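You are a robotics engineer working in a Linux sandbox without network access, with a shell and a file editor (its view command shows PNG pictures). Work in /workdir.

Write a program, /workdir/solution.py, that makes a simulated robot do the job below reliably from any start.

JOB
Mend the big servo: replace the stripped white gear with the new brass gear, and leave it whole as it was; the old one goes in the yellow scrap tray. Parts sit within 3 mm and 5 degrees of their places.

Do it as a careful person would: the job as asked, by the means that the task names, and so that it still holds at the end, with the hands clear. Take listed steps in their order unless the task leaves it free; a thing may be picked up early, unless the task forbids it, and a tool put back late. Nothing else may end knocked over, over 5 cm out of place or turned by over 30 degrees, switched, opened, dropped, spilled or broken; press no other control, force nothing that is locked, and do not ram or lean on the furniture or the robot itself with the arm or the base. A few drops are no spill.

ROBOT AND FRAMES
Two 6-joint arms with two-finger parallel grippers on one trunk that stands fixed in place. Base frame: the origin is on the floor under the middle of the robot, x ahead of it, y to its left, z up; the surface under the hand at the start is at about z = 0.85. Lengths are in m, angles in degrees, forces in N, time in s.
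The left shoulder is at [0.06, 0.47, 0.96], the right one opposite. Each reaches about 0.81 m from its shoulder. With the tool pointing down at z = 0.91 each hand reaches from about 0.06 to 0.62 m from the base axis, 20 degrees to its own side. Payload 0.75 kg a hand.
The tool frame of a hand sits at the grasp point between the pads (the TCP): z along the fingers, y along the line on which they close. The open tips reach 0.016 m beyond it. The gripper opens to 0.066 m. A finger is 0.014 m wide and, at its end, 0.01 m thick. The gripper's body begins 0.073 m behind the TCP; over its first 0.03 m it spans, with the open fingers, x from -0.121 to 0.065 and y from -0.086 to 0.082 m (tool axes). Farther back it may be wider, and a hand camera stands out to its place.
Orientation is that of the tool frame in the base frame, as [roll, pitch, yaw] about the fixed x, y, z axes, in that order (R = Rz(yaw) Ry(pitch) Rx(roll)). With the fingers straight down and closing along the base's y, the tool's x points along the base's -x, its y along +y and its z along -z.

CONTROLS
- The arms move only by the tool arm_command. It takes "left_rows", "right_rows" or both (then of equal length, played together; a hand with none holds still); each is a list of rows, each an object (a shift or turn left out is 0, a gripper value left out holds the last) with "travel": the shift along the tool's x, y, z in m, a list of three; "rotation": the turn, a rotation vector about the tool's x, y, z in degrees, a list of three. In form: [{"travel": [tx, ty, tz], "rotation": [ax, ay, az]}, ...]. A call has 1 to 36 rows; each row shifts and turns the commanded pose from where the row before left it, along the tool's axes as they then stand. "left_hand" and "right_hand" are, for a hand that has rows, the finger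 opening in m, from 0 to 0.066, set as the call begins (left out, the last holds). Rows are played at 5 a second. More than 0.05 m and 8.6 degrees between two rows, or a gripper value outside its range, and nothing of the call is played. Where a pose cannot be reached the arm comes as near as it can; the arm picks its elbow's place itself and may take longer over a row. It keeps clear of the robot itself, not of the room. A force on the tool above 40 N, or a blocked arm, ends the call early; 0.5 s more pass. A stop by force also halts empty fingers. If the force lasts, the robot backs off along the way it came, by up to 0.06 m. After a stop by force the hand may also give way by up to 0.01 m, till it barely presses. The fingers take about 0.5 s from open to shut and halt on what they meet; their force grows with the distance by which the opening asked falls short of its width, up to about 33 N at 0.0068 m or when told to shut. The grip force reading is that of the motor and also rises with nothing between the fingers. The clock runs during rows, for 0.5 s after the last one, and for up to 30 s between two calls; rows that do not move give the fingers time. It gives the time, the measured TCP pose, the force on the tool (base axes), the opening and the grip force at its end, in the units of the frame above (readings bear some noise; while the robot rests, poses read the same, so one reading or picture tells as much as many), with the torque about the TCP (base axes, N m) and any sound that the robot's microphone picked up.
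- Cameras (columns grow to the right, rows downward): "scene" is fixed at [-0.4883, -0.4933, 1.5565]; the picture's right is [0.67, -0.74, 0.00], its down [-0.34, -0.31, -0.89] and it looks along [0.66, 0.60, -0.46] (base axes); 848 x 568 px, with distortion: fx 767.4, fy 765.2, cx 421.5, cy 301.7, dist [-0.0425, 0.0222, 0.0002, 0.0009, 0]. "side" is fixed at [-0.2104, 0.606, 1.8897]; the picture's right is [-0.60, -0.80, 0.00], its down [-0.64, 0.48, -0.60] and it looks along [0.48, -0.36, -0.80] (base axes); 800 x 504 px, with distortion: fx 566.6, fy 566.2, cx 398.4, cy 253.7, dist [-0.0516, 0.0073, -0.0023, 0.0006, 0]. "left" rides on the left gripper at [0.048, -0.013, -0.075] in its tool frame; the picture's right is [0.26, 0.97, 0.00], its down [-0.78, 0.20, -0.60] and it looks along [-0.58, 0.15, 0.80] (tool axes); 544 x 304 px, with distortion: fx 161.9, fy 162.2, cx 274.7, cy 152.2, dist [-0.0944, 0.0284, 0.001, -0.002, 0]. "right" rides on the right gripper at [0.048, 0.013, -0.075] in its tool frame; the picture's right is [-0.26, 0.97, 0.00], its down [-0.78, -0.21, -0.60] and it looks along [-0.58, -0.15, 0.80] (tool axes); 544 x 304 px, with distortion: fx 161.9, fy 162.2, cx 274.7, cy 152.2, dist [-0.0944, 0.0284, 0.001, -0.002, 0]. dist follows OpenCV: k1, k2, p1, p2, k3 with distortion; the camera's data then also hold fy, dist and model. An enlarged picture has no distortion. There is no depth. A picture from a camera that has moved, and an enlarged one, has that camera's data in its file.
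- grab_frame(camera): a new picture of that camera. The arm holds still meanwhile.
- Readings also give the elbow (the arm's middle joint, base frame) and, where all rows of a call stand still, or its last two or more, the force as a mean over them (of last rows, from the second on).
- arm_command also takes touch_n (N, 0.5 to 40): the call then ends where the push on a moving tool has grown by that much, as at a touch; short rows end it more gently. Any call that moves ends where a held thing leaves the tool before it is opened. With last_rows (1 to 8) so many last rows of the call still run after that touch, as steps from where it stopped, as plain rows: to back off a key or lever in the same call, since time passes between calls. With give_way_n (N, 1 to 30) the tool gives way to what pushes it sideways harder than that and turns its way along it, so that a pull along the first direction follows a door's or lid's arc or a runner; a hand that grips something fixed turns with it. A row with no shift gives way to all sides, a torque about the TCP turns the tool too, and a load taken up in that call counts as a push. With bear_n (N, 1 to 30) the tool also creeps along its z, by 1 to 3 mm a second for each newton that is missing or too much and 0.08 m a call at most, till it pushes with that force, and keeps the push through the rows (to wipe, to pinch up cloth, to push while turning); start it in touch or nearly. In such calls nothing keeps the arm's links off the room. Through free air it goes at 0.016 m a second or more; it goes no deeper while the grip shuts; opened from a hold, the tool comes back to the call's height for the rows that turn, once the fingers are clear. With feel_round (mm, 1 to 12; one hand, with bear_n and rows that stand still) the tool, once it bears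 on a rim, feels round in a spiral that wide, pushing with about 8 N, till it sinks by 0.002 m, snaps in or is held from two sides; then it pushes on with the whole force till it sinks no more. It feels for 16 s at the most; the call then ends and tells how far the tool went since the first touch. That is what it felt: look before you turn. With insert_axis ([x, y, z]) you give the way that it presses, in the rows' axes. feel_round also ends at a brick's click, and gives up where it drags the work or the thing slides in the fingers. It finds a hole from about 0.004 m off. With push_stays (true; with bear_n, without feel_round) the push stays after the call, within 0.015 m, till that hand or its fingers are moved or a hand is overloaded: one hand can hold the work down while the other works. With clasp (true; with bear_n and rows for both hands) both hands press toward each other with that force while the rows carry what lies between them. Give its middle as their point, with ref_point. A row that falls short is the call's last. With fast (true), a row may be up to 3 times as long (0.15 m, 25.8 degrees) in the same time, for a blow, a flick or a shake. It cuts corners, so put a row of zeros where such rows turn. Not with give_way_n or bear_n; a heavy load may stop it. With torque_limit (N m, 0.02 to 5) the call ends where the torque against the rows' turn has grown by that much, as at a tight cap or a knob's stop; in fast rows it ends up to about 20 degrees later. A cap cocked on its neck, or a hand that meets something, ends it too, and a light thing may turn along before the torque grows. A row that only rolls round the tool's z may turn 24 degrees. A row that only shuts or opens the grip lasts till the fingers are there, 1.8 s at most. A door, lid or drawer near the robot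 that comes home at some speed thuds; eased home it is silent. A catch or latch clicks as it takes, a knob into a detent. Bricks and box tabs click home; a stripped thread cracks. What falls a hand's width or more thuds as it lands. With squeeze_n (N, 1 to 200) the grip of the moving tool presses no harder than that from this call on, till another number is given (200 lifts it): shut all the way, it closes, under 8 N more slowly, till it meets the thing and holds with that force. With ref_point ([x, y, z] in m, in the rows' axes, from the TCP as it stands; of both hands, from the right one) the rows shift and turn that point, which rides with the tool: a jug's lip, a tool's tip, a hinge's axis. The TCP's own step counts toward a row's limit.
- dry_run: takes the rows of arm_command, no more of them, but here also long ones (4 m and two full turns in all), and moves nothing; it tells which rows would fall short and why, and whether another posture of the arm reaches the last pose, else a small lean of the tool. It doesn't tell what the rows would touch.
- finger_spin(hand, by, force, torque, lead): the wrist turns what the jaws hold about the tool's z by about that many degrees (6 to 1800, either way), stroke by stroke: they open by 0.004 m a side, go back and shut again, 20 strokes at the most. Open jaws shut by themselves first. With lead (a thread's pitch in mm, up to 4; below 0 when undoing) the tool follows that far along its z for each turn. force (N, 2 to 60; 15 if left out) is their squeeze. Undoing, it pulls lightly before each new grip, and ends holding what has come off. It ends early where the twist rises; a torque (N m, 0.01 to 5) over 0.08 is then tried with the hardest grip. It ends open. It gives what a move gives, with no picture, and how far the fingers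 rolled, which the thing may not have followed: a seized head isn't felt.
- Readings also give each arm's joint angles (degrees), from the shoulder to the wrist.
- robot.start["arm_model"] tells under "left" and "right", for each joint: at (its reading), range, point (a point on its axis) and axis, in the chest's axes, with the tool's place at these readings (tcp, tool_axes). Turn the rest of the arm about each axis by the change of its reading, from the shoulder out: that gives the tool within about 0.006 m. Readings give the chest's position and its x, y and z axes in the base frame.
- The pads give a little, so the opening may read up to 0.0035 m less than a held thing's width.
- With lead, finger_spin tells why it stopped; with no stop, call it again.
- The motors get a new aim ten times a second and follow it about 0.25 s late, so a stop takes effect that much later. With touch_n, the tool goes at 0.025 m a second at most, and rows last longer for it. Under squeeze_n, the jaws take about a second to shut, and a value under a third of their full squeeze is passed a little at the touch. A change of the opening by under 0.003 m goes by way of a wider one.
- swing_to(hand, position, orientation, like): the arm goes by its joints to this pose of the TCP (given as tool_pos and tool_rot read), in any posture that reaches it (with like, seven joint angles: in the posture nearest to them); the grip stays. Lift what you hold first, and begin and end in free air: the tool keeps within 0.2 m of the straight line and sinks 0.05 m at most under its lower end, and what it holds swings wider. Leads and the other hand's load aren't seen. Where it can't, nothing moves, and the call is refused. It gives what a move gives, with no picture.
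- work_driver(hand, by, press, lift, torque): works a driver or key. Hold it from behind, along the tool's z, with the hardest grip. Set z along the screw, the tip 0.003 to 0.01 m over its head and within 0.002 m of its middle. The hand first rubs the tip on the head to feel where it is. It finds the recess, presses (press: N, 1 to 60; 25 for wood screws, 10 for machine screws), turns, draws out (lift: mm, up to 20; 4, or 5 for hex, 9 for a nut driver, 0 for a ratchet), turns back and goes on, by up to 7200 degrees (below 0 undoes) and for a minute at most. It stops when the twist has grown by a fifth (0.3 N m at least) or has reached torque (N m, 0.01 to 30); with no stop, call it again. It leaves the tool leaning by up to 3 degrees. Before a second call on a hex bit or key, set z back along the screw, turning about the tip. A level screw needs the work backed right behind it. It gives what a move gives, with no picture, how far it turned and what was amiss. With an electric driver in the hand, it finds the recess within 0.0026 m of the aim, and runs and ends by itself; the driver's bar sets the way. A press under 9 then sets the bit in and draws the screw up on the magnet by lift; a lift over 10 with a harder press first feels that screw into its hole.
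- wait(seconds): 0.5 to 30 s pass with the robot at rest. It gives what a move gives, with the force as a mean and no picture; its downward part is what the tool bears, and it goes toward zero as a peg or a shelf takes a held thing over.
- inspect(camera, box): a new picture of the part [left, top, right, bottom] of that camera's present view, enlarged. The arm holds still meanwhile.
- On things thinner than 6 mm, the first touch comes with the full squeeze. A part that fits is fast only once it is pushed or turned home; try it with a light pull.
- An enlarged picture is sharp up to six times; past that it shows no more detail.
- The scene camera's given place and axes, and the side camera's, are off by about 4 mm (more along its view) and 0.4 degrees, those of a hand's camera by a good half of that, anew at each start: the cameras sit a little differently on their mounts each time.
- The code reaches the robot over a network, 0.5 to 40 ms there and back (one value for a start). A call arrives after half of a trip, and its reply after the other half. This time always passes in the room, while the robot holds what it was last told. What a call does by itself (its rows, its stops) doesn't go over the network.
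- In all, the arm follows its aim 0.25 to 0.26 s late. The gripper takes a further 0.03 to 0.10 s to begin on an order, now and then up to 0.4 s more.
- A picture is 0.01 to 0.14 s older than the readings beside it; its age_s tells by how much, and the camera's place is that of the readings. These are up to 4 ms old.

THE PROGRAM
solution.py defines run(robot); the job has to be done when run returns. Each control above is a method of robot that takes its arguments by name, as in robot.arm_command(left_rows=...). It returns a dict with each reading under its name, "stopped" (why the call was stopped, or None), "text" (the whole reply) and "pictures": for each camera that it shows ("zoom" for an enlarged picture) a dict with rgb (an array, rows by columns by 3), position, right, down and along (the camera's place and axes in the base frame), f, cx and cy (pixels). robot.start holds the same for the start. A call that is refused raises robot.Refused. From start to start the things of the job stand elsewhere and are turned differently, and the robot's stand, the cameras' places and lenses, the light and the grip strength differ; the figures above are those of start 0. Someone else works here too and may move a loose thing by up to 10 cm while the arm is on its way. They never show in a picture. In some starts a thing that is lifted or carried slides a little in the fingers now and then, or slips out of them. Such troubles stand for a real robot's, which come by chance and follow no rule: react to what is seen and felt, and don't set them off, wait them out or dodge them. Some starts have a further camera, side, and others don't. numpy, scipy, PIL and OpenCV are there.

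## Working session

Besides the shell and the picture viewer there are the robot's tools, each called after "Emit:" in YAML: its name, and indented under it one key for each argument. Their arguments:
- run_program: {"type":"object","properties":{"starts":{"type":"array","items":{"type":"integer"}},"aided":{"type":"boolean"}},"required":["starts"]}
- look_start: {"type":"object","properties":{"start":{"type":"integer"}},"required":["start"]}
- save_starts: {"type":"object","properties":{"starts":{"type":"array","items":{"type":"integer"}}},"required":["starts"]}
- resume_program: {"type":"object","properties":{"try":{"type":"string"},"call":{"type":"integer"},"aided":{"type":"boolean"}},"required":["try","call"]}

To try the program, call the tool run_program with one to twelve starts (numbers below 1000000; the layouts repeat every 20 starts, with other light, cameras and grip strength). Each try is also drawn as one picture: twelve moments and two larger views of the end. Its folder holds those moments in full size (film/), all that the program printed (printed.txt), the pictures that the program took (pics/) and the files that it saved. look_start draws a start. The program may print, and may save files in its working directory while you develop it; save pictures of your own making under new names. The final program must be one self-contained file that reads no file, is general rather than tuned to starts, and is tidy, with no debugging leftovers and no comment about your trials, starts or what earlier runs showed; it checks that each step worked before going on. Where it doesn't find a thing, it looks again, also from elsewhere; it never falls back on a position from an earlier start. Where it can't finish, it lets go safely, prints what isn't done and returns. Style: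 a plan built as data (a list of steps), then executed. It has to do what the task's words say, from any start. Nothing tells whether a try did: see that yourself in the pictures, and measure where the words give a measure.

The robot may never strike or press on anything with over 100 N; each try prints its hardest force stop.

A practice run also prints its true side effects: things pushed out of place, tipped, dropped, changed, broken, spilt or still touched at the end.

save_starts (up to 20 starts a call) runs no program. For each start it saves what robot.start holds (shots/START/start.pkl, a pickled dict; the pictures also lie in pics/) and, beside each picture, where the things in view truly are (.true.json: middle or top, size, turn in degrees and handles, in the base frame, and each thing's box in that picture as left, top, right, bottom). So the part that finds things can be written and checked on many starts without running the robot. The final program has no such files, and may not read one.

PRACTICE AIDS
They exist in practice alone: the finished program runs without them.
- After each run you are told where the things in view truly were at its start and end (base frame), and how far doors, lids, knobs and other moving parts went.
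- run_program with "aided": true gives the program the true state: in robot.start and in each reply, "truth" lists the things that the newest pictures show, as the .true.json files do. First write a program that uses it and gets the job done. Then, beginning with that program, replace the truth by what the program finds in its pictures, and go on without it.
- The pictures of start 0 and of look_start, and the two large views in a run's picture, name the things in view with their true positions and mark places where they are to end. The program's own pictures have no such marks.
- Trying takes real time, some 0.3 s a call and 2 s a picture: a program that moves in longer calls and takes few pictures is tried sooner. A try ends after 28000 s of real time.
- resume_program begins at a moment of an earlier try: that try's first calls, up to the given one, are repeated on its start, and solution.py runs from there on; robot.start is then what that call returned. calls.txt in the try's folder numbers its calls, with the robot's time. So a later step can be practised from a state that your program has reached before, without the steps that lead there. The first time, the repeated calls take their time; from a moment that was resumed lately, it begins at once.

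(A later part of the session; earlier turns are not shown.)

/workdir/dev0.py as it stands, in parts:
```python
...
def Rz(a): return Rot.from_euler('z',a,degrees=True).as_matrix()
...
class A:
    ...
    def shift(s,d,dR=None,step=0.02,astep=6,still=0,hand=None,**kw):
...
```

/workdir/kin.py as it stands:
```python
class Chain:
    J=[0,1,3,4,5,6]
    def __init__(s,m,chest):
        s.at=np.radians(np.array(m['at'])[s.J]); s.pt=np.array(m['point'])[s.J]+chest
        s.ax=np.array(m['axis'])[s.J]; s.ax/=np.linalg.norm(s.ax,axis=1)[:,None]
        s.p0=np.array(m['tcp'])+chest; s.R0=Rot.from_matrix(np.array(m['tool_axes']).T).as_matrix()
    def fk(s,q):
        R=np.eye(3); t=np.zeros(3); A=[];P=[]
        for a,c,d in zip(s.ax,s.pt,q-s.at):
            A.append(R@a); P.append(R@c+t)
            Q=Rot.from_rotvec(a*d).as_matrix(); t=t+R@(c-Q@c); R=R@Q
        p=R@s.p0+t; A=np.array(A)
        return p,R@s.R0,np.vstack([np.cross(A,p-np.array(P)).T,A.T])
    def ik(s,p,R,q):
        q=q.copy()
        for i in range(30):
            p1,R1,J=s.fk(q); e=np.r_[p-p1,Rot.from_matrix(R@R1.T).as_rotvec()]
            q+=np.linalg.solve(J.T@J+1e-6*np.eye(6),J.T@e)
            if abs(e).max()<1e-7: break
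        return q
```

Emit:
resume_program:
  try: "005_start1"
  call: 65
  aided: true

```text
start 1: the program ran to its end; ended at 165 s after 170 calls; force stops 0; side effects: none; picture: runs/006_start1/film.png
truly, at the start (base frame, m): new brass gear middle [0.341, -0.022, 0.858], turned -106.0 degrees; black gear cover middle [0.305, 0.08, 0.912], turned -90.0 degrees; red servo horn middle [0.305, 0.061, 0.934], turned -90.0 degrees; scrap tray top [0.295, -0.15, 0.854], turned -90.0 degrees; yellow scrap tray middle [0.295, -0.15, 0.862], turned -90.0 degrees; aa battery middle [0.37, -0.34, 0.857], turned -77.0 degrees; big servo leaflet middle [0.335, 0.462, 0.983], turned -89.0 degrees; camera tripod middle [0.705, 0.062, 1.115], turned -39.0 degrees; wire cutters handle middle [0.552, 0.084, 0.856], turned to -0.0 degrees (shut 0.0, open 22.0); wire cutters middle [0.553, 0.052, 0.855], turned -21.0 degrees; tripod pan head middle [0.665, 0.094, 1.398], turned to -0.0 degrees (shut -180.0, open 180.0)
truly, at the end (base frame, m): new brass gear middle [0.341, -0.022, 0.858], turned -106.0 degrees; black gear cover middle [0.394, 0.05, 0.862], turned -91.0 degrees; red servo horn middle [0.394, 0.153, 0.858], turned -90.0 degrees; stripped white gear middle [0.305, 0.081, 0.908], turned -90.0 degrees; scrap tray top [0.295, -0.15, 0.854], turned -90.0 degrees; yellow scrap tray middle [0.295, -0.15, 0.862], turned -90.0 degrees; wire cutters middle [0.553, 0.052, 0.855], turned -21.0 degrees; wire cutters handle middle [0.552, 0.084, 0.856], turned to -0.0 degrees (shut 0.0, open 22.0); aa battery middle [0.37, -0.34, 0.857], turned -77.0 degrees; camera tripod middle [0.705, 0.062, 1.115], turned -39.0 degrees; big servo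 leaflet middle [0.335, 0.462, 0.983], turned -89.0 degrees
truly, parts that move: wire cutters handle turns from 0 (shut) to 22 (open) degrees: -0 at the start, -0 to -0 on the way, -0 at the end; tripod pan head turns from -180 (shut) to 180 (open) degrees: -0 at the start, -0 to -0 on the way, -0 at the end
1915 -0.0117  0.4043 -0.2822] [-2.6, 3.6, -0.1] [0.36, 0.09, -0.04]
[0.  0.  0.  0.  0.  0.9] [-0.2787 -0.578  -0.1839 -0.0952  0.3484  0.1349] [-3.0, 5.0, -0.6] [0.19, 0.2, -0.02]
[0.  0.  0.  0.  0.  1.2] [-0.2769 -0.6213 -0.1553  0.0656  0.1084  0.3116] [-0.8, 1.1, 1.0] [0.35, 0.1, -0.07]
[0.  0.  0.  0.  0.  1.5] [-0.2503 -0.6477 -0.1143 -0.0208  0.0408  0.7517] [-6.7, 10.3, -3.4] [-0.36, -0.11, 0.02]
[0.  0.  0.  0.  0.  1.8] [-0.2411 -0.6248 -0.1694 -0.0732  0.1585  1.069 ] [-6.1, 9.3, -3.2] [-0.37, -0.11, -0.06]
[0.  0.  0.  0.  0.  1.5] [-0.2449 -0.6001 -0.2272 -0.0732  0.1915  1.0652] [-4.6, 8.4, -2.9] [-0.35, -0.11, 0.0]
[0.  0.  0.  0.  0.  1.2] [-0.2464 -0.5672 -0.2584 -0.1415 -0.0849  0.8749] [2.7, -6.1, 3.4] [0.26, 0.31, 0.04]
[0.  0.  0.  0.  0.  0.9] [-0.2242 -0.5073 -0.3518 -0.1935  0.0337  0.7048] [-0.6, 1.7, -1.7] [-0.27, -0.02, 0.02]
[0.  0.  0.  0.  0.  0.6] [-0.2245 -0.5045 -0.3369 -0.193   0.0155  0.5045] [-1.8, 2.4, -1.4] [-0.24, -0.03, 0.07]
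[0.  0.  0.  0.  0.  0.3] [-0.2314 -0.5219 -0.3098 -0.1924  0.0053  0.2975] [-1.6, 1.6, -0.8] [-0.26, -0.02, 0.1]
[0. 0. 0. 0. 0. 0.] [-0.2317 -0.5223 -0.3093 -0.1919  0.0046  0.0971] [-2.0, 2.8, 0.0] [-0.27, -0.03, 0.1]
[ 0.   0.   0.   0.   0.  -0.3] [-0.2647 -0.5492 -0.2673 -0.0503 -0.0422 -0.5579] [-0.8, 1.7, -1.1] [-0.28, -0.06, 0.01]
[ 0.   0.   0.   0.   0.  -0.6] [-0.2588 -0.4931 -0.3355 -0.1044  0.0538 -0.8437] [-1.7, 2.5, -1.0] [-0.27, 0.0, 0.06]
[ 0.   0.   0.   0.   0.  -0.9] [-0.259  -0.4932 -0.3353 -0.1041  0.0535 -1.044 ] [-1.9, 3.1, -1.8] [-0.27, -0.03, 0.05]
[ 0.   0.   0.   0.   0.  -1.2] [-0.2877 -0.4748 -0.3641 -0.0749  0.2023 -1.2774] [-3.4, 4.8, -3.4] [-0.38, -0.12, 0.09]
[ 0.   0.   0.   0.   0.  -1.5] [-0.2347 -0.5081 -0.3122 -0.1592  0.1276 -1.8113] [-1.1, 4.6, -1.2] [-0.28, -0.06, 0.06]
[ 0.   0.   0.   0.   0.  -1.8] [-0.2347 -0.5083 -0.312  -0.1592  0.1273 -1.9113] [-1.8, 3.8, -0.7] [-0.31, -0.08, 0.08]
[ 0.   0.   0.   0.   0.  -1.2] [-0.2243 -0.5191 -0.2951 -0.1592  0.1213 -1.9008] [-1.0, 3.7, -1.9] [-0.29, -0.04, 0.03]
[ 0.   0.   0.   0.   0.  -0.6] [-0.2411 -0.4788 -0.3191  0.0653  0.1333 -1.5525] [-0.8, 1.5, -0.1] [-0.15, -0.08, -0.05]
[0. 0. 0. 0. 0. 0.] [-0.2412 -0.4439 -0.3736  0.0102  0.2355 -0.9439] [-6.4, 10.5, -4.3] [-0.34, -0.13, 0.0]
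[0.  0.  0.  0.  0.  0.6] [-0.2213 -0.5269 -0.2633 -0.1917 -0.0369  0.0076] [2.9, -4.8, 3.8] [0.23, 0.29, -0.02]
[0. 0. 0. 0. 0. 0.] [-0.2216 -0.5241 -0.2484 -0.1911 -0.0552 -0.1928] [-1.5, 2.4, -1.0] [-0.26, -0.01, 0.07]
```

```bash
cd /workdir; python3 - <<'E'
import pickle,numpy as np
np.set_printoptions(precision=2,suppress=True,linewidth=200,sign=' ',floatmode='fixed')
log,m=pickle.load(open('runs/006_start1/log.pkl','rb'))
q0=log[22]['qc']
for i,l in enumerate(log[:115]):
    print(np.degrees(l['qc']-q0)[i//23].round(1),np.degrees(l['q']-q0),l['r']['left_wrist_force'],l['r']['left_torque'])
    if i%23==22: print()
E
```

```text
0.3 [ 0.01 -0.07  0.13  0.02 -0.28 -0.30] [5.0, -7.4, 2.4] [0.35, 0.12, 0.06]
0.6 [ 0.43 -0.06  0.07 -0.09 -0.06 -0.26] [-2.8, 6.9, -5.1] [-0.4, -0.1, -0.02]
0.9 [ 0.50 -0.10  0.05  0.02 -0.18 -0.50] [3.3, -4.9, 1.0] [0.42, 0.09, 0.03]
1.2 [ 0.81 -0.06  0.02  0.02 -0.18 -0.50] [5.4, -5.9, 0.7] [0.37, 0.08, -0.03]
1.5 [ 1.03 -0.04  0.00  0.10 -0.13 -0.49] [-2.3, 4.7, -4.4] [-0.27, -0.27, 0.01]
1.8 [ 1.35 -0.07  0.05  0.10 -0.15 -0.47] [-1.3, 4.4, -4.4] [-0.26, -0.3, -0.03]
1.5 [ 1.39 -0.09  0.04  0.10 -0.12 -0.43] [-3.8, 4.9, -4.2] [-0.29, -0.3, 0.02]
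1.2 [ 1.08 -0.08 -0.05  0.10 -0.04 -0.74] [-0.9, 0.8, -2.4] [-0.17, -0.23, 0.05]
0.9 [ 1.07 -0.13  0.01 -0.15 -0.21 -0.51] [4.0, -7.8, 2.3] [0.27, 0.26, 0.01]
0.6 [ 0.57 -0.07 -0.09 -0.07 -0.12 -0.42] [-1.5, 0.6, -3.0] [-0.23, -0.27, 0.02]
0.3 [ 0.26 -0.11 -0.00  0.07 -0.19 -0.46] [-1.7, 2.2, -3.4] [-0.23, -0.28, -0.01]
0.0 [-0.12 -0.09 -0.06  0.16 -0.10 -0.65] [-1.9, 2.0, -3.0] [-0.25, -0.28, 0.01]
-0.3 [-0.26 -0.09 -0.07 -0.04  0.03 -0.56] [-3.0, 5.9, -4.3] [-0.37, -0.1, 0.0]
-0.6 [-0.49 -0.11 -0.04 -0.04  0.01 -0.59] [1.2, -2.7, 0.0] [-0.06, 0.07, 0.04]
-0.9 [-0.89 -0.12 -0.00  0.10 -0.40 -0.61] [7.4, -13.1, 4.4] [0.33, 0.07, 0.02]
-1.2 [-1.16 -0.09 -0.05  0.04 -0.30 -0.57] [0.7, -1.8, -1.3] [-0.38, -0.12, -0.05]
-1.5 [-1.43 -0.11 -0.02  0.04 -0.31 -0.54] [1.8, -4.9, -0.6] [-0.34, -0.1, 0.04]
-1.8 [-1.64 -0.14 -0.02 -0.10 -0.26 -0.53] [1.3, -2.7, -1.3] [-0.4, -0.13, -0.02]
-1.2 [-1.63 -0.11 -0.09  0.13 -0.20 -0.55] [3.7, -3.9, 0.8] [-0.11, -0.19, -0.07]
-0.6 [-0.80 -0.15  0.04 -0.01 -0.25 -0.30] [0.4, -0.4, -2.0] [-0.4, -0.1, -0.03]
0.0 [-0.24 -0.15  0.00 -0.15 -0.18 -0.32] [2.6, -2.5, -0.4] [-0.18, 0.03, 0.01]
0.6 [ 0.23 -0.18 -0.02 -0.01 -0.17 -0.37] [3.3, -3.5, 0.1] [0.01, -0.12, -0.06]
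0.0 [-0.09 -0.20  0.06 -0.01 -0.22 -0.69] [0.3, -1.2, -0.9] [-0.03, -0.12, 0.03]

0.3 [-0.13 -0.17  0.01  0.04 -0.28 -0.74] [5.5, -10.7, 4.5] [0.41, 0.12, 0.0]
0.6 [-0.14 -0.18  0.05  0.04 -0.31 -0.35] [-0.8, 2.0, 0.0] [-0.21, -0.03, -0.01]
0.9 [-0.16 -0.13  0.01  0.02 -0.10 -0.36] [-7.3, 10.8, -2.1] [-0.3, -0.16, 0.01]
1.2 [-0.13 -0.09 -0.05 -0.07 -0.13 -0.32] [-0.5, 2.6, 3.9] [0.29, 0.24, 0.0]
1.5 [-0.12  0.10 -0.06  0.02 -0.26 -0.33] [-2.1, 3.0, 2.5] [-0.05, 0.03, 0.01]
1.8 [-0.14  0.32  0.01  0.03 -0.19 -0.34] [0.3, -1.0, 5.3] [0.27, 0.2, 0.02]
1.5 [-0.14  0.32  0.04  0.03 -0.22 -0.34] [-3.3, 5.1, 0.5] [-0.13, -0.14, 0.01]
1.2 [-0.13  0.31  0.08 -0.03 -0.17 -0.33] [0.8, -2.6, 3.3] [0.16, 0.18, 0.02]
0.9 [-0.11  0.35  0.02 -0.08 -0.06 -0.30] [-5.5, 8.7, -2.6] [-0.37, -0.13, -0.01]
0.6 [-0.16  0.39 -0.07  0.09  0.09 -0.37] [-1.3, -0.2, -1.6] [0.05, -0.12, 0.0]
0.3 [-0.18  0.34  0.03 -0.08 -0.06 -0.36] [2.5, -3.4, -0.7] [0.09, 0.19, 0.01]
0.0 [-0.19  0.38 -0.07  0.00  0.05 -0.39] [-0.1, -2.0, -3.4] [-0.12, -0.2, 0.01]
-0.3 [-0.18  0.32 -0.00 -0.03 -0.10 -0.37] [5.1, -10.0, 0.4] [0.26, 0.1, -0.02]
-0.6 [-0.15  0.31 -0.08 -0.08  0.07 -0.33] [7.1, -12.0, -1.2] [0.22, 0.1, 0.01]
-0.9 [-0.17  0.05  0.06 -0.04 -0.25 -0.37] [6.7, -10.2, -3.3] [-0.16, -0.09, 0.04]
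-1.2 [-0.16 -0.36  0.12 -0.04 -0.25 -0.36] [7.7, -12.9, -0.8] [0.18, 0.06, 0.01]
-1.5 [-0.19 -0.62  0.00  0.03 -0.18 -0.40] [7.4, -12.8, -0.9] [0.2, 0.12, -0.02]
-1.8 [-0.23 -0.79  0.09  0.00 -0.24 -0.43] [4.0, -7.4, -4.5] [-0.27, -0.21, 0.02]
-1.2 [-0.20 -0.90  0.29 -0.03 -0.48 -0.40] [6.1, -10.8, -0.9] [-0.15, -0.22, -0.01]
-0.6 [-0.19 -0.92  0.29 -0.05 -0.23 -0.38] [-0.3, 1.7, -2.9] [-0.31, -0.1, 0.03]
0.0 [-0.17 -0.88  0.21 -0.11 -0.10 -0.36] [-4.6, 9.1, -3.9] [-0.37, -0.09, -0.02]
0.6 [-0.22 -0.71  0.19 -0.07 -0.12 -0.40] [-5.0, 9.1, -1.7] [-0.14, -0.03, 0.03]
0.0 [-0.21 -0.67  0.15 -0.10  0.11 -0.39] [-4.5, 5.4, -1.3] [0.15, 0.03, 0.01]

0.3 [-0.26 -0.64  0.11  0.01 -0.05 -0.36] [-2.4, 1.5, -1.7] [-0.4, -0.13, -0.01]
0.6 [-0.24 -0.67  0.49 -0.01 -0.17 -0.34] [7.2, -9.3, 4.9] [0.28, 0.3, 0.0]
0.9 [-0.23 -0.76  0.97 -0.04 -0.35 -0.43] [5.6, -8.6, 3.8] [0.08, 0.24, -0.01]
1.2 [-0.23 -0.66  0.90 -0.11 -0.07 -0.41] [2.3, -1.7, 1.3] [-0.35, -0.13, -0.02]
1.5 [-0.23 -0.71  1.27 -0.05 -0.11 -0.42] [6.7, -8.8, 6.0] [0.33, 0.24, -0.01]
1.8 [-0.22 -0.72  1.65 -0.08 -0.27 -0.41] [1.3, -3.3, 2.6] [-0.32, -0.2, 0.02]
1.5 [-0.24 -0.69  1.63 -0.04 -0.13 -0.42] [-2.9, 4.3, -2.5] [-0.44, -0.08, -0.02]
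1.2 [-0.26 -0.66  1.57  0.04 -0.05 -0.46] [-2.9, 4.5, -2.2] [0.25, 0.02, 0.03]
0.9 [-0.28 -0.71  1.33  0.06  0.02 -0.48] [-9.2, 14.0, -6.7] [-0.27, -0.24, 0.01]
0.6 [-0.28 -0.69  1.23 -0.11 -0.00 -0.46] [-6.3, 12.2, -4.8] [0.02, 0.14, -0.04]
0.3 [-0.28 -0.71  1.04 -0.08 -0.02 -0.46] [-7.4, 11.2, -5.0] [0.08, -0.06, 0.01]
0.0 [-0.27 -0.70  0.39  0.02  0.09 -0.48] [-9.5, 12.9, -6.7] [0.0, -0.13, 0.01]
-0.3 [-0.28 -0.72 -0.05  0.07  0.10 -0.49] [-3.5, 7.0, -2.4] [0.35, 0.08, 0.01]
-0.6 [-0.28 -0.66 -0.58  0.06  0.21 -0.49] [-7.3, 10.9, -3.5] [-0.13, -0.03, 0.05]
-0.9 [-0.27 -0.67 -0.81 -0.06  0.26 -0.46] [-8.3, 14.5, -6.5] [-0.38, -0.1, -0.02]
-1.2 [-0.27 -0.70 -0.84  0.02  0.02 -0.47] [-2.7, 1.8, -0.8] [0.33, 0.08, 0.02]
-1.5 [-0.24 -0.64 -1.11 -0.01  0.08 -0.44] [-8.4, 13.1, -6.9] [-0.19, -0.2, -0.04]
-1.8 [-0.25 -0.67 -1.39 -0.13  0.20 -0.43] [-4.0, 7.6, -3.0] [0.14, 0.22, -0.03]
-1.2 [-0.23 -0.66 -1.47  0.04  0.02 -0.43] [0.6, -1.2, 0.4] [-0.17, -0.1, 0.04]
-0.6 [-0.23 -0.64 -1.13 -0.04 -0.04 -0.42] [5.2, -8.2, 5.5] [0.0, 0.06, 0.0]
0.0 [-0.26 -0.70 -0.19 -0.03 -0.19 -0.46] [4.2, -5.8, 2.5] [-0.04, 0.08, 0.03]
0.6 [-0.24 -0.72  0.45 -0.04 -0.22 -0.44] [4.6, -5.1, 3.1] [-0.2, -0.08, -0.02]
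0.0 [-0.26 -0.69  0.40 -0.10 -0.12 -0.45] [-5.6, 11.8, -5.4] [-0.28, -0.04, -0.05]

0.3 [-0.25 -0.70  0.37  0.04 -0.12 -0.46] [-1.5, 3.1, -2.3] [0.04, -0.08, -0.03]
0.6 [-0.26 -0.70  0.37  0.18 -0.15 -0.49] [-0.5, 3.5, -1.9] [0.05, -0.1, 0.01]
0.9 [-0.27 -0.63  0.25  0.77 -0.08 -0.50] [-2.1, 2.3, -1.0] [0.18, 0.02, 0.0]
1.2 [-0.25 -0.69  0.33  0.83 -0.18 -0.49] [-0.7, 3.1, -1.7] [0.05, -0.07, -0.05]
1.5 [-0.25 -0.69  0.29  1.42 -0.13 -0.59] [-0.5, 0.0, -0.4] [0.28, 0.05, 0.02]
1.8 [-0.26 -0.68  0.29  1.47 -0.21 -0.51] [1.2, -2.2, 2.0] [0.36, 0.12, -0.05]
1.5 [-0.26 -0.68  0.29  1.47 -0.21 -0.51] [1.8, -2.9, 0.9] [0.37, 0.07, 0.0]
1.2 [-0.28 -0.71  0.33  1.39 -0.28 -0.62] [0.3, -1.8, 0.1] [0.19, 0.2, 0.03]
0.9 [-0.23 -0.70  0.30  0.74 -0.20 -0.45] [-0.3, 1.3, -1.3] [-0.03, 0.12, -0.02]
0.6 [-0.24 -0.69  0.28  0.74 -0.19 -0.46] [-2.1, 2.8, -1.8] [-0.08, 0.09, 0.02]
0.3 [-0.23 -0.72  0.33  0.21 -0.31 -0.46] [0.1, 1.0, -0.5] [-0.03, 0.09, -0.02]
0.0 [-0.20 -0.70  0.28  0.07 -0.24 -0.41] [-1.6, 3.0, -2.1] [-0.08, 0.1, 0.02]
-0.3 [-0.19 -0.68  0.25  0.07 -0.23 -0.40] [-2.5, 1.8, -0.9] [-0.05, 0.1, 0.03]
-0.6 [-0.21 -0.67  0.25 -0.52 -0.27 -0.43] [-1.4, 0.6, 0.1] [-0.05, 0.11, 0.0]
-0.9 [-0.22 -0.66  0.24 -0.52 -0.26 -0.44] [-2.2, 1.0, 0.2] [-0.04, 0.08, 0.01]
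-1.2 [-0.24 -0.69  0.26 -1.12 -0.28 -0.46] [0.5, 0.7, 0.2] [-0.02, 0.12, -0.03]
-1.5 [-0.24 -0.66  0.21 -1.12 -0.24 -0.47] [-2.0, 1.0, -1.6] [-0.04, 0.11, 0.06]
-1.8 [-0.24 -0.70  0.30 -1.71 -0.31 -0.47] [-0.3, -0.6, -0.6] [-0.08, 0.14, 0.0]
-1.2 [-0.25 -0.64  0.10 -1.50  0.07 -0.43] [-8.8, 14.5, -5.8] [-0.26, -0.3, -0.01]
-0.6 [-0.23 -0.65  0.08 -0.91  0.11 -0.40] [0.3, 0.1, 1.2] [0.38, 0.11, -0.01]
0.0 [-0.24 -0.64  0.08 -0.27  0.03 -0.40] [0.2, -0.8, -0.1] [0.41, 0.12, 0.0]
0.6 [-0.22 -0.66  0.10  0.35  0.19 -0.37] [-9.3, 12.9, -6.5] [-0.28, -0.28, -0.01]
0.0 [-0.24 -0.67  0.09  0.27  0.16 -0.48] [-2.7, 3.0, -0.2] [0.21, 0.26, 0.02]

0.3 [-0.26 -0.64  0.07  0.27  0.15 -0.50] [1.0, -4.2, 2.6] [0.24, 0.29, 0.05]
0.6 [-0.26 -0.65  0.08  0.21  0.23 -0.50] [-3.3, 4.3, -2.8] [-0.34, -0.1, 0.04]
0.9 [-0.27 -0.67  0.11  0.21  0.22 -0.50] [3.4, -7.5, 3.5] [-0.09, 0.03, 0.05]
1.2 [-0.24 -0.68  0.11  0.23  0.95 -0.47] [-3.5, 5.7, -3.3] [-0.35, -0.16, 0.04]
1.5 [-0.27 -0.65  0.07  0.20  1.18 -0.49] [-2.3, 3.9, -2.4] [-0.23, -0.01, 0.01]
1.8 [-0.26 -0.60 -0.01  0.15  1.30 -0.48] [1.9, -3.6, 0.0] [-0.32, -0.05, 0.01]
1.5 [-0.26 -0.64  0.06  0.15  1.27 -0.48] [-2.9, 4.4, -2.7] [-0.36, -0.14, 0.01]
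1.2 [-0.28 -0.62  0.03  0.06  1.23 -0.48] [0.5, -1.4, 3.4] [0.26, 0.29, 0.02]
0.9 [-0.24 -0.65  0.06 -0.02  1.16 -0.43] [-5.3, 7.9, -2.2] [0.03, 0.16, -0.01]
0.6 [-0.23 -0.68  0.07 -0.14  0.64 -0.41] [0.8, -1.2, 0.7] [0.28, 0.3, -0.01]
0.3 [-0.24 -0.68  0.08 -0.01  0.61 -0.44] [-4.1, 6.6, -3.1] [0.19, 0.01, 0.03]
0.0 [-0.25 -0.63 -0.03  0.04  0.21 -0.46] [-3.5, 4.7, -1.0] [0.36, 0.08, 0.03]
-0.3 [-0.27 -0.64 -0.01  0.10  0.12 -0.49] [-3.0, 4.2, 0.1] [0.38, 0.12, 0.03]
-0.6 [-0.27 -0.57 -0.13 -0.14 -0.21 -0.45] [-4.8, 8.0, -1.5] [0.25, 0.31, -0.04]
-0.9 [-0.26 -0.63 -0.07 -0.17 -0.36 -0.43] [-8.5, 13.4, -4.4] [0.09, 0.14, 0.0]
-1.2 [-0.22 -0.56 -0.18 -0.07 -0.83 -0.40] [-3.3, 4.3, -1.2] [0.35, 0.09, 0.01]
-1.5 [-0.21 -0.64 -0.09 -0.10 -0.99 -0.39] [-9.5, 14.0, -4.6] [0.15, -0.03, -0.05]
-1.8 [-0.27 -0.61 -0.17  0.01 -1.46 -0.46] [-3.4, 3.9, -0.6] [0.42, 0.16, 0.04]
-1.2 [-0.24 -0.59 -0.20 -0.08 -1.51 -0.42] [-1.9, 2.5, -1.8] [-0.37, -0.08, 0.02]
-0.6 [-0.23 -0.66 -0.04 -0.10 -1.02 -0.41] [0.6, 0.1, 0.5] [-0.37, -0.16, 0.05]
0.0 [-0.25 -0.61 -0.16 -0.03 -0.32 -0.45] [-1.0, -0.3, -0.7] [-0.33, -0.15, 0.04]
0.6 [-0.24 -0.60 -0.13 -0.04  0.23 -0.44] [-0.6, -0.6, 0.2] [-0.37, -0.15, 0.03]
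0.0 [-0.27 -0.59 -0.14 -0.15  0.40 -0.45] [-2.4, 3.3, 0.6] [0.24, 0.29, 0.0]
```

```bash
cd /workdir; python3 - <<'E'
import pickle,numpy as np
log,m=pickle.load(open('runs/006_start1/log.pkl','rb'))
for i,l in enumerate(log[115:]):
    r=l['r'];print(r['t'],r['left_tool_pos'],r['left_tool_rot'],r['left_joint angles'],r['left_elbow'],r['left_wrist_force'],r['left_torque'])
E
cat > t.py <<'E'
def run(robot):
    a=A(robot)
    def pr(tag):
        r=a.r; print(tag,r['t'],r['left_tool_pos'],r['left_tool_rot'],r['left_joint angles'],r['left_wrist_force'],r['left_torque'])
    for i in range(5): a.r=robot.wait(seconds=0.7); pr('wait')
    for i in range(5): a.shift([0,0,0]); pr('zero')
    for i in range(8): a.shift([1e-5,0,0]); pr('tiny')
    for i in range(12): a.shift([2e-4,0,0]); pr('.2')
    for i in range(8): a.shift([0,0,0],Rz(.1)); pr('rz')
    for i in range(16): a.shift([0,0,-.0005]); pr('down')
E
cat dev0.py kin.py t.py > solution.py
```

```text
147.8 [0.3073, 0.0822, 0.9714] [-179.9, -0.3, 89.9] [57.5, 21.3, 0.0, 77.6, -0.1, 81.4, -32.6] [0.1467, 0.3284, 1.215] [-2.2, 3.5, 0.4] [0.24, 0.3, 0.03]
148.5 [0.307, 0.0818, 0.9714] [-179.8, -0.2, 90.1] [57.5, 21.3, 0.0, 77.6, 0.0, 81.4, -32.4] [0.1467, 0.3284, 1.215] [-2.6, 3.6, -0.1] [0.36, 0.09, -0.04]
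149.2 [0.3073, 0.0818, 0.9714] [-179.9, -0.2, 90.5] [57.5, 21.4, 0.0, 77.6, -0.1, 81.3, -32.0] [0.1467, 0.3284, 1.215] [-3.0, 5.0, -0.6] [0.19, 0.2, -0.02]
150.2 [0.3072, 0.0809, 0.9716] [-179.9, 0.1, 90.7] [57.5, 21.4, 0.0, 77.5, 0.1, 81.1, -31.8] [0.1467, 0.3284, 1.215] [-0.8, 1.1, 1.0] [0.35, 0.1, -0.07]
150.9 [0.3073, 0.0809, 0.9716] [180.0, 0.1, 91.1] [57.5, 21.4, 0.0, 77.5, 0.0, 81.1, -31.4] [0.1467, 0.3284, 1.215] [-6.7, 10.3, -3.4] [-0.36, -0.11, 0.02]
151.7 [0.3073, 0.0811, 0.9717] [180.0, 0.0, 91.4] [57.5, 21.4, 0.0, 77.5, 0.0, 81.2, -31.1] [0.1467, 0.3284, 1.215] [-6.1, 9.3, -3.2] [-0.37, -0.11, -0.06]
152.6 [0.3074, 0.081, 0.9718] [180.0, 0.0, 91.4] [57.5, 21.4, 0.0, 77.5, 0.0, 81.2, -31.1] [0.1467, 0.3284, 1.215] [-4.6, 8.4, -2.9] [-0.35, -0.11, 0.0]
153.3 [0.3082, 0.0802, 0.9717] [179.8, 0.2, 91.2] [57.5, 21.4, 0.0, 77.5, -0.1, 81.0, -31.3] [0.1467, 0.3284, 1.215] [2.7, -6.1, 3.4] [0.26, 0.31, 0.04]
154.0 [0.3082, 0.0802, 0.9717] [179.8, 0.1, 91.0] [57.5, 21.4, 0.0, 77.5, -0.1, 81.0, -31.5] [0.1467, 0.3284, 1.215] [-0.6, 1.7, -1.7] [-0.27, -0.02, 0.02]
155.0 [0.3082, 0.0802, 0.9716] [179.8, 0.1, 90.8] [57.5, 21.4, 0.0, 77.5, -0.1, 81.0, -31.7] [0.1467, 0.3284, 1.215] [-1.8, 2.4, -1.4] [-0.24, -0.03, 0.07]
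155.7 [0.3082, 0.0803, 0.9716] [179.8, 0.1, 90.6] [57.5, 21.4, 0.0, 77.5, -0.1, 81.0, -31.9] [0.1467, 0.3284, 1.215] [-1.6, 1.6, -0.8] [-0.26, -0.02, 0.1]
156.4 [0.3082, 0.0803, 0.9716] [179.8, 0.1, 90.4] [57.5, 21.4, 0.0, 77.5, -0.1, 81.0, -32.1] [0.1467, 0.3284, 1.215] [-2.0, 2.8, 0.0] [-0.27, -0.03, 0.1]
157.1 [0.308, 0.0802, 0.9716] [179.9, 0.2, 89.8] [57.5, 21.4, 0.0, 77.5, 0.0, 81.0, -32.8] [0.1486, 0.3331, 1.2203] [-0.8, 1.7, -1.1] [-0.28, -0.06, 0.01]
157.9 [0.3081, 0.0803, 0.9715] [179.9, 0.1, 89.5] [57.5, 21.4, 0.0, 77.5, 0.0, 81.0, -33.0] [0.1486, 0.3331, 1.2203] [-1.7, 2.5, -1.0] [-0.27, 0.0, 0.06]
158.6 [0.3081, 0.0803, 0.9715] [179.9, 0.1, 89.3] [57.5, 21.4, 0.0, 77.5, 0.0, 81.0, -33.2] [0.1486, 0.3331, 1.2203] [-1.9, 3.1, -1.8] [-0.27, -0.03, 0.05]
159.5 [0.308, 0.0807, 0.9715] [-180.0, 0.0, 89.1] [57.5, 21.4, 0.0, 77.5, -0.1, 81.1, -33.4] [0.1486, 0.3331, 1.2203] [-3.4, 4.8, -3.4] [-0.38, -0.12, 0.09]
160.2 [0.3079, 0.0806, 0.9715] [179.9, 0.0, 88.5] [57.5, 21.4, 0.0, 77.5, -0.1, 81.1, -34.0] [0.1486, 0.3331, 1.2203] [-1.1, 4.6, -1.2] [-0.28, -0.06, 0.06]
161.0 [0.3079, 0.0806, 0.9715] [179.9, 0.0, 88.4] [57.5, 21.4, 0.0, 77.5, -0.1, 81.1, -34.1] [0.1486, 0.3331, 1.2203] [-1.8, 3.8, -0.7] [-0.31, -0.08, 0.08]
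161.9 [0.3078, 0.0806, 0.9715] [179.9, 0.0, 88.4] [57.6, 21.4, 0.0, 77.5, -0.1, 81.1, -34.1] [0.1486, 0.3331, 1.2203] [-1.0, 3.7, -1.9] [-0.29, -0.04, 0.03]
162.7 [0.3073, 0.0802, 0.9713] [-179.9, 0.1, 88.8] [57.6, 21.4, 0.0, 77.4, 0.1, 81.2, -33.7] [0.1486, 0.3331, 1.2203] [-0.8, 1.5, -0.1] [-0.15, -0.08, -0.05]
163.4 [0.3074, 0.0804, 0.9713] [-179.9, 0.0, 89.4] [57.6, 21.4, 0.0, 77.4, 0.0, 81.2, -33.1] [0.1486, 0.3331, 1.2203] [-6.4, 10.5, -4.3] [-0.34, -0.13, 0.0]
164.2 [0.3081, 0.0803, 0.9714] [179.8, 0.1, 90.3] [57.6, 21.4, 0.0, 77.4, -0.1, 81.0, -32.1] [0.1485, 0.3327, 1.2174] [2.9, -4.8, 3.8] [0.23, 0.29, -0.02]
164.9 [0.3081, 0.0803, 0.9713] [179.8, 0.1, 90.1] [57.6, 21.4, 0.0, 77.5, -0.1, 81.0, -32.4] [0.1485, 0.3327, 1.2174] [-1.5, 2.4, -1.0] [-0.26, -0.01, 0.07]
```

Emit:
resume_program:
  try: "005_start1"
  call: 62

```text
start 1: the program ran to its end; ended at 96 s after 54 calls; force stops 0; side effects: none; picture: runs/007_start1/film.png
truly, at the start (base frame, m): new brass gear middle [0.341, -0.022, 0.858], turned -106.0 degrees; black gear cover middle [0.305, 0.08, 0.912], turned -90.0 degrees; red servo horn middle [0.305, 0.061, 0.934], turned -90.0 degrees; scrap tray top [0.295, -0.15, 0.854], turned -90.0 degrees; yellow scrap tray middle [0.295, -0.15, 0.862], turned -90.0 degrees; aa battery middle [0.37, -0.34, 0.857], turned -77.0 degrees; big servo leaflet middle [0.335, 0.462, 0.983], turned -89.0 degrees; camera tripod middle [0.705, 0.062, 1.115], turned -39.0 degrees; wire cutters handle middle [0.552, 0.084, 0.856], turned to -0.0 degrees (shut 0.0, open 22.0); wire cutters middle [0.553, 0.052, 0.855], turned -21.0 degrees; tripod pan head middle [0.665, 0.094, 1.398], turned to -0.0 degrees (shut -180.0, open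 180.0)
truly, at the end (base frame, m): new brass gear middle [0.341, -0.022, 0.858], turned -106.0 degrees; black gear cover middle [0.394, 0.05, 0.862], turned -91.0 degrees; red servo horn middle [0.394, 0.153, 0.858], turned -90.0 degrees; stripped white gear middle [0.305, 0.081, 0.908], turned -90.0 degrees; scrap tray top [0.295, -0.15, 0.854], turned -90.0 degrees; yellow scrap tray middle [0.295, -0.15, 0.862], turned -90.0 degrees; wire cutters middle [0.553, 0.052, 0.855], turned -21.0 degrees; wire cutters handle middle [0.552, 0.084, 0.856], turned to -0.0 degrees (shut 0.0, open 22.0); aa battery middle [0.37, -0.34, 0.857], turned -77.0 degrees; camera tripod middle [0.705, 0.062, 1.115], turned -39.0 degrees; big servo leaflet middle [0.335, 0.462, 0.983], turned -89.0 degrees
truly, parts that move: wire cutters handle turns from 0 (shut) to 22 (open) degrees: -0 at the start, -0 to -0 on the way, -0 at the end; tripod pan head turns from -180 (shut) to 180 (open) degrees: -0 at the start, -0 to -0 on the way, -0 at the end
 71.3, -0.2, 88.4, -31.3] [5.1, -7.2, 2.9] [0.38, 0.08, -0.03]
rz 84.0 [0.3037, 0.0792, 1.0077] [-179.8, -0.5, 90.6] [58.1, 20.9, 0.0, 71.3, -0.2, 88.3, -31.3] [4.9, -8.4, 3.4] [0.34, 0.13, -0.04]
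rz 84.7 [0.3037, 0.0793, 1.0077] [-179.8, -0.5, 90.6] [58.1, 20.9, 0.0, 71.4, -0.2, 88.3, -31.3] [4.4, -8.1, 3.7] [0.38, 0.09, -0.04]
down 85.4 [0.3037, 0.0793, 1.0077] [-179.8, -0.5, 90.6] [58.1, 20.9, 0.0, 71.4, -0.2, 88.3, -31.3] [3.7, -7.6, 2.9] [0.33, 0.1, -0.08]
down 86.1 [0.3037, 0.0793, 1.0077] [-179.8, -0.5, 90.6] [58.1, 20.9, 0.0, 71.4, -0.1, 88.3, -31.3] [3.7, -7.9, 1.6] [0.35, 0.07, -0.09]
down 86.8 [0.3039, 0.079, 1.0076] [-179.9, -0.4, 90.6] [58.1, 20.9, 0.0, 71.4, -0.1, 88.2, -31.3] [4.4, -7.4, 3.3] [0.41, 0.12, -0.06]
down 87.6 [0.3045, 0.0787, 1.0071] [-180.0, -0.3, 90.7] [58.1, 20.8, 0.0, 71.5, -0.1, 87.9, -31.3] [7.5, -13.3, 5.9] [0.37, 0.1, -0.06]
down 88.3 [0.3044, 0.0788, 1.007] [-180.0, -0.3, 90.7] [58.1, 20.8, 0.0, 71.5, -0.1, 87.9, -31.3] [7.8, -13.2, 6.1] [0.36, 0.16, -0.04]
down 89.0 [0.3045, 0.0786, 1.0069] [-180.0, -0.2, 90.7] [58.1, 20.8, 0.0, 71.6, -0.1, 87.8, -31.3] [6.6, -10.5, 5.4] [0.39, 0.11, -0.04]
down 89.7 [0.3045, 0.0787, 1.0068] [-180.0, -0.2, 90.7] [58.1, 20.8, 0.0, 71.6, -0.1, 87.8, -31.3] [6.6, -10.3, 5.5] [0.36, 0.1, -0.01]
down 90.4 [0.3045, 0.0785, 1.0063] [179.9, -0.1, 90.7] [58.1, 20.8, 0.0, 71.7, -0.1, 87.6, -31.3] [7.5, -12.8, 6.7] [0.36, 0.15, -0.07]
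down 91.2 [0.3045, 0.0786, 1.0062] [179.9, -0.1, 90.7] [58.1, 20.8, 0.0, 71.7, -0.1, 87.6, -31.3] [7.1, -11.4, 6.2] [0.38, 0.12, -0.03]
down 91.9 [0.3045, 0.0786, 1.0061] [179.9, -0.1, 90.7] [58.1, 20.8, 0.0, 71.7, -0.1, 87.5, -31.3] [4.7, -8.8, 5.3] [0.37, 0.11, -0.03]
down 92.6 [0.3044, 0.0781, 1.0059] [179.9, 0.0, 90.7] [58.1, 20.8, 0.0, 71.8, -0.1, 87.3, -31.3] [6.7, -10.1, 7.0] [0.33, 0.14, -0.05]
down 93.3 [0.3044, 0.0785, 1.0045] [179.9, -0.1, 90.7] [58.1, 20.8, 0.0, 72.1, -0.1, 87.2, -31.3] [7.0, -12.9, 5.2] [0.35, 0.14, -0.05]
down 94.0 [0.3043, 0.0786, 1.0044] [179.9, -0.1, 90.7] [58.1, 20.8, 0.0, 72.1, -0.1, 87.2, -31.3] [7.4, -11.7, 6.4] [0.33, 0.11, -0.01]
down 94.7 [0.3043, 0.0787, 1.0042] [180.0, -0.1, 90.7] [58.1, 20.8, 0.0, 72.1, -0.1, 87.2, -31.3] [4.9, -8.9, 5.7] [0.33, 0.18, -0.03]
down 95.5 [0.3046, 0.0784, 1.004] [179.9, 0.0, 90.7] [58.1, 20.8, 0.0, 72.2, -0.1, 87.0, -31.3] [7.4, -11.9, 7.1] [0.36, 0.15, -0.04]
down 96.2 [0.3045, 0.0785, 1.0039] [179.9, 0.0, 90.7] [58.1, 20.8, 0.0, 72.2, -0.1, 87.0, -31.3] [6.6, -11.5, 6.7] [0.34, 0.11, -0.02]
```

```bash
cd /workdir; cat runs/007_start1/printed.txt | head -40
```

```text
wait 56.1 [0.3045, 0.0786, 1.005] [-179.6, -0.7, 90.0] [58.0, 21.3, 0.0, 71.2, -0.1, 88.3, -32.0] [8.2, -13.1, 3.0] [-0.1, -0.21, -0.03]
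wait 57.4 [0.3043, 0.0787, 1.005] [-179.6, -0.7, 90.0] [58.1, 21.3, 0.0, 71.2, -0.1, 88.3, -32.0] [7.9, -11.9, 2.2] [-0.12, -0.22, -0.02]
wait 58.6 [0.3038, 0.0788, 1.005] [-179.6, -0.7, 90.0] [58.1, 21.3, 0.0, 71.2, -0.1, 88.3, -32.0] [8.3, -11.0, 1.7] [-0.13, -0.16, 0.0]
wait 59.8 [0.3036, 0.0789, 1.005] [-179.6, -0.7, 90.0] [58.1, 21.2, 0.0, 71.3, -0.1, 88.3, -32.0] [7.4, -9.7, 1.8] [-0.12, -0.15, -0.06]
wait 61.0 [0.3035, 0.079, 1.0051] [-179.6, -0.7, 90.0] [58.1, 21.2, 0.0, 71.3, -0.1, 88.4, -32.0] [5.8, -9.6, 0.9] [-0.04, -0.16, -0.03]
zero 61.7 [0.3034, 0.079, 1.0051] [-179.6, -0.7, 90.0] [58.1, 21.2, 0.0, 71.3, -0.1, 88.4, -32.0] [6.1, -9.2, 1.0] [-0.1, -0.18, -0.03]
zero 62.4 [0.3033, 0.079, 1.0051] [-179.6, -0.7, 90.0] [58.1, 21.2, 0.0, 71.3, -0.1, 88.4, -32.0] [6.4, -8.6, 0.6] [-0.08, -0.15, -0.04]
zero 63.1 [0.3035, 0.0792, 1.0054] [-179.6, -0.7, 90.0] [58.1, 21.2, 0.0, 71.3, 0.0, 88.4, -32.0] [5.6, -8.6, -0.1] [-0.07, -0.12, -0.05]
zero 63.9 [0.3035, 0.0792, 1.0054] [-179.6, -0.7, 90.0] [58.1, 21.2, 0.0, 71.4, 0.0, 88.4, -32.0] [6.5, -7.7, 1.2] [-0.07, -0.12, -0.07]
zero 64.6 [0.3034, 0.0792, 1.0055] [-179.6, -0.7, 90.0] [58.1, 21.2, 0.0, 71.4, 0.0, 88.4, -32.0] [5.8, -7.5, 0.4] [-0.05, -0.12, -0.02]
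tiny 65.3 [0.3034, 0.0793, 1.0055] [-179.6, -0.7, 90.0] [58.1, 21.1, 0.0, 71.4, 0.0, 88.4, -32.0] [5.2, -7.9, 0.5] [-0.09, -0.11, -0.09]
tiny 66.0 [0.3033, 0.0793, 1.0056] [-179.6, -0.7, 90.0] [58.1, 21.1, 0.0, 71.4, 0.0, 88.4, -32.0] [5.3, -7.3, -0.3] [-0.05, -0.11, -0.04]
tiny 66.7 [0.3032, 0.0793, 1.0056] [-179.6, -0.7, 90.0] [58.1, 21.1, 0.0, 71.4, 0.0, 88.4, -32.0] [5.2, -7.2, 0.4] [-0.08, -0.15, -0.05]
tiny 67.5 [0.3032, 0.0794, 1.0057] [-179.6, -0.7, 90.0] [58.1, 21.1, 0.0, 71.4, 0.0, 88.4, -32.0] [7.1, -10.1, 1.2] [0.02, -0.05, -0.04]
tiny 68.2 [0.3031, 0.0794, 1.0057] [-179.6, -0.7, 90.0] [58.1, 21.1, 0.0, 71.4, 0.0, 88.4, -31.9] [7.6, -11.6, 2.5] [0.11, -0.02, -0.01]
tiny 68.9 [0.303, 0.0795, 1.0057] [-179.5, -0.7, 90.0] [58.1, 21.1, 0.0, 71.4, 0.0, 88.4, -31.9] [7.9, -11.2, 2.8] [0.1, 0.0, -0.04]
tiny 69.6 [0.303, 0.0794, 1.0056] [-179.5, -0.7, 90.0] [58.1, 21.1, 0.0, 71.5, 0.0, 88.4, -31.9] [7.5, -10.5, 2.0] [0.07, -0.04, -0.04]
tiny 70.3 [0.303, 0.0794, 1.0056] [-179.5, -0.7, 90.0] [58.1, 21.1, 0.0, 71.5, 0.0, 88.4, -31.9] [7.2, -10.5, 1.5] [0.06, -0.01, -0.05]
.2 71.0 [0.3029, 0.0795, 1.0056] [-179.5, -0.7, 90.0] [58.1, 21.0, 0.0, 71.5, 0.0, 88.4, -31.9] [6.2, -10.0, 1.8] [0.08, -0.04, -0.03]
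.2 71.8 [0.3028, 0.0795, 1.0056] [-179.5, -0.7, 90.0] [58.1, 21.0, 0.0, 71.5, 0.0, 88.4, -31.9] [6.0, -9.7, 2.3] [0.08, -0.01, -0.07]
.2 72.5 [0.3028, 0.0795, 1.0057] [-179.5, -0.7, 90.0] [58.1, 21.0, 0.0, 71.5, 0.0, 88.4, -31.9] [5.4, -8.3, 1.5] [0.03, -0.01, -0.04]
.2 73.2 [0.3027, 0.0796, 1.0057] [-179.5, -0.7, 90.0] [58.1, 21.0, 0.0, 71.5, 0.0, 88.4, -31.9] [3.7, -6.3, -0.2] [0.04, -0.06, -0.01]
.2 73.9 [0.3027, 0.0796, 1.0058] [-179.5, -0.7, 90.0] [58.1, 21.0, 0.0, 71.5, 0.0, 88.4, -31.9] [4.8, -6.8, 0.0] [0.01, -0.06, 0.0]
.2 74.6 [0.3027, 0.0796, 1.0059] [-179.5, -0.7, 90.0] [58.1, 21.0, 0.0, 71.5, 0.0, 88.4, -31.9] [-2.1, 1.8, -5.4] [-0.18, -0.19, 0.0]
.2 75.3 [0.3028, 0.0795, 1.0061] [-179.6, -0.7, 90.0] [58.1, 21.0, 0.0, 71.5, 0.0, 88.4, -31.9] [-1.5, 2.2, -4.6] [-0.2, -0.19, 0.0]
.2 76.1 [0.3027, 0.0793, 1.0063] [-179.6, -0.7, 90.0] [58.1, 21.0, 0.0, 71.5, 0.0, 88.4, -31.9] [-3.1, 3.5, -5.7] [-0.23, -0.2, -0.04]
.2 76.8 [0.3027, 0.0793, 1.0064] [-179.6, -0.7, 90.0] [58.1, 21.0, 0.0, 71.5, 0.0, 88.4, -31.9] [-2.1, 2.7, -4.2] [-0.26, -0.21, -0.01]
.2 77.5 [0.3028, 0.0794, 1.0066] [-179.6, -0.7, 90.0] [58.1, 21.0, 0.0, 71.4, 0.0, 88.5, -31.9] [-2.5, 3.3, -6.2] [-0.35, -0.23, 0.04]
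.2 78.2 [0.3029, 0.0794, 1.0068] [-179.6, -0.7, 90.0] [58.1, 20.9, 0.0, 71.4, 0.0, 88.5, -31.9] [-2.6, 3.1, -6.5] [-0.3, -0.26, 0.02]
.2 78.9 [0.303, 0.0794, 1.007] [-179.6, -0.6, 90.0] [58.1, 20.9, 0.0, 71.4, 0.0, 88.5, -31.9] [-2.0, 2.6, -4.5] [-0.28, -0.21, 0.01]
rz 79.7 [0.303, 0.0794, 1.0072] [-179.6, -0.6, 90.0] [58.1, 20.9, 0.0, 71.4, 0.0, 88.5, -31.9] [-2.6, 2.0, -5.6] [-0.27, -0.19, -0.01]
rz 80.4 [0.3034, 0.0799, 1.0075] [-179.8, -0.7, 90.4] [58.1, 20.9, 0.0, 71.4, -0.2, 88.5, -31.5] [1.4, -1.3, -1.3] [-0.02, 0.14, -0.08]
rz 81.1 [0.3034, 0.0799, 1.0076] [-179.8, -0.7, 90.4] [58.1, 20.9, 0.0, 71.3, -0.2, 88.5, -31.5] [0.8, -2.2, -1.6] [-0.02, 0.16, -0.06]
rz 81.8 [0.3034, 0.0798, 1.0077] [-179.8, -0.7, 90.4] [58.1, 20.9, 0.0, 71.3, -0.2, 88.5, -31.5] [1.1, -0.9, -2.7] [-0.04, 0.12, -0.05]
rz 82.5 [0.3034, 0.0798, 1.0078] [-179.8, -0.7, 90.4] [58.1, 20.9, 0.0, 71.3, -0.2, 88.5, -31.5] [1.2, -1.7, -1.8] [-0.02, 0.1, -0.08]
rz 83.2 [0.3035, 0.0794, 1.0079] [-179.8, -0.6, 90.6] [58.1, 20.9, 0.0, 71.3, -0.2, 88.4, -31.3] [5.1, -7.2, 2.9] [0.38, 0.08, -0.03]
rz 84.0 [0.3037, 0.0792, 1.0077] [-179.8, -0.5, 90.6] [58.1, 20.9, 0.0, 71.3, -0.2, 88.3, -31.3] [4.9, -8.4, 3.4] [0.34, 0.13, -0.04]
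rz 84.7 [0.3037, 0.0793, 1.0077] [-179.8, -0.5, 90.6] [58.1, 20.9, 0.0, 71.4, -0.2, 88.3, -31.3] [4.4, -8.1, 3.7] [0.38, 0.09, -0.04]
down 85.4 [0.3037, 0.0793, 1.0077] [-179.8, -0.5, 90.6] [58.1, 20.9, 0.0, 71.4, -0.2, 88.3, -31.3] [3.7, -7.6, 2.9] [0.33, 0.1, -0.08]
down 86.1 [0.3037, 0.0793, 1.0077] [-179.8, -0.5, 90.6] [58.1, 20.9, 0.0, 71.4, -0.1, 88.3, -31.3] [3.7, -7.9, 1.6] [0.35, 0.07, -0.09]
```

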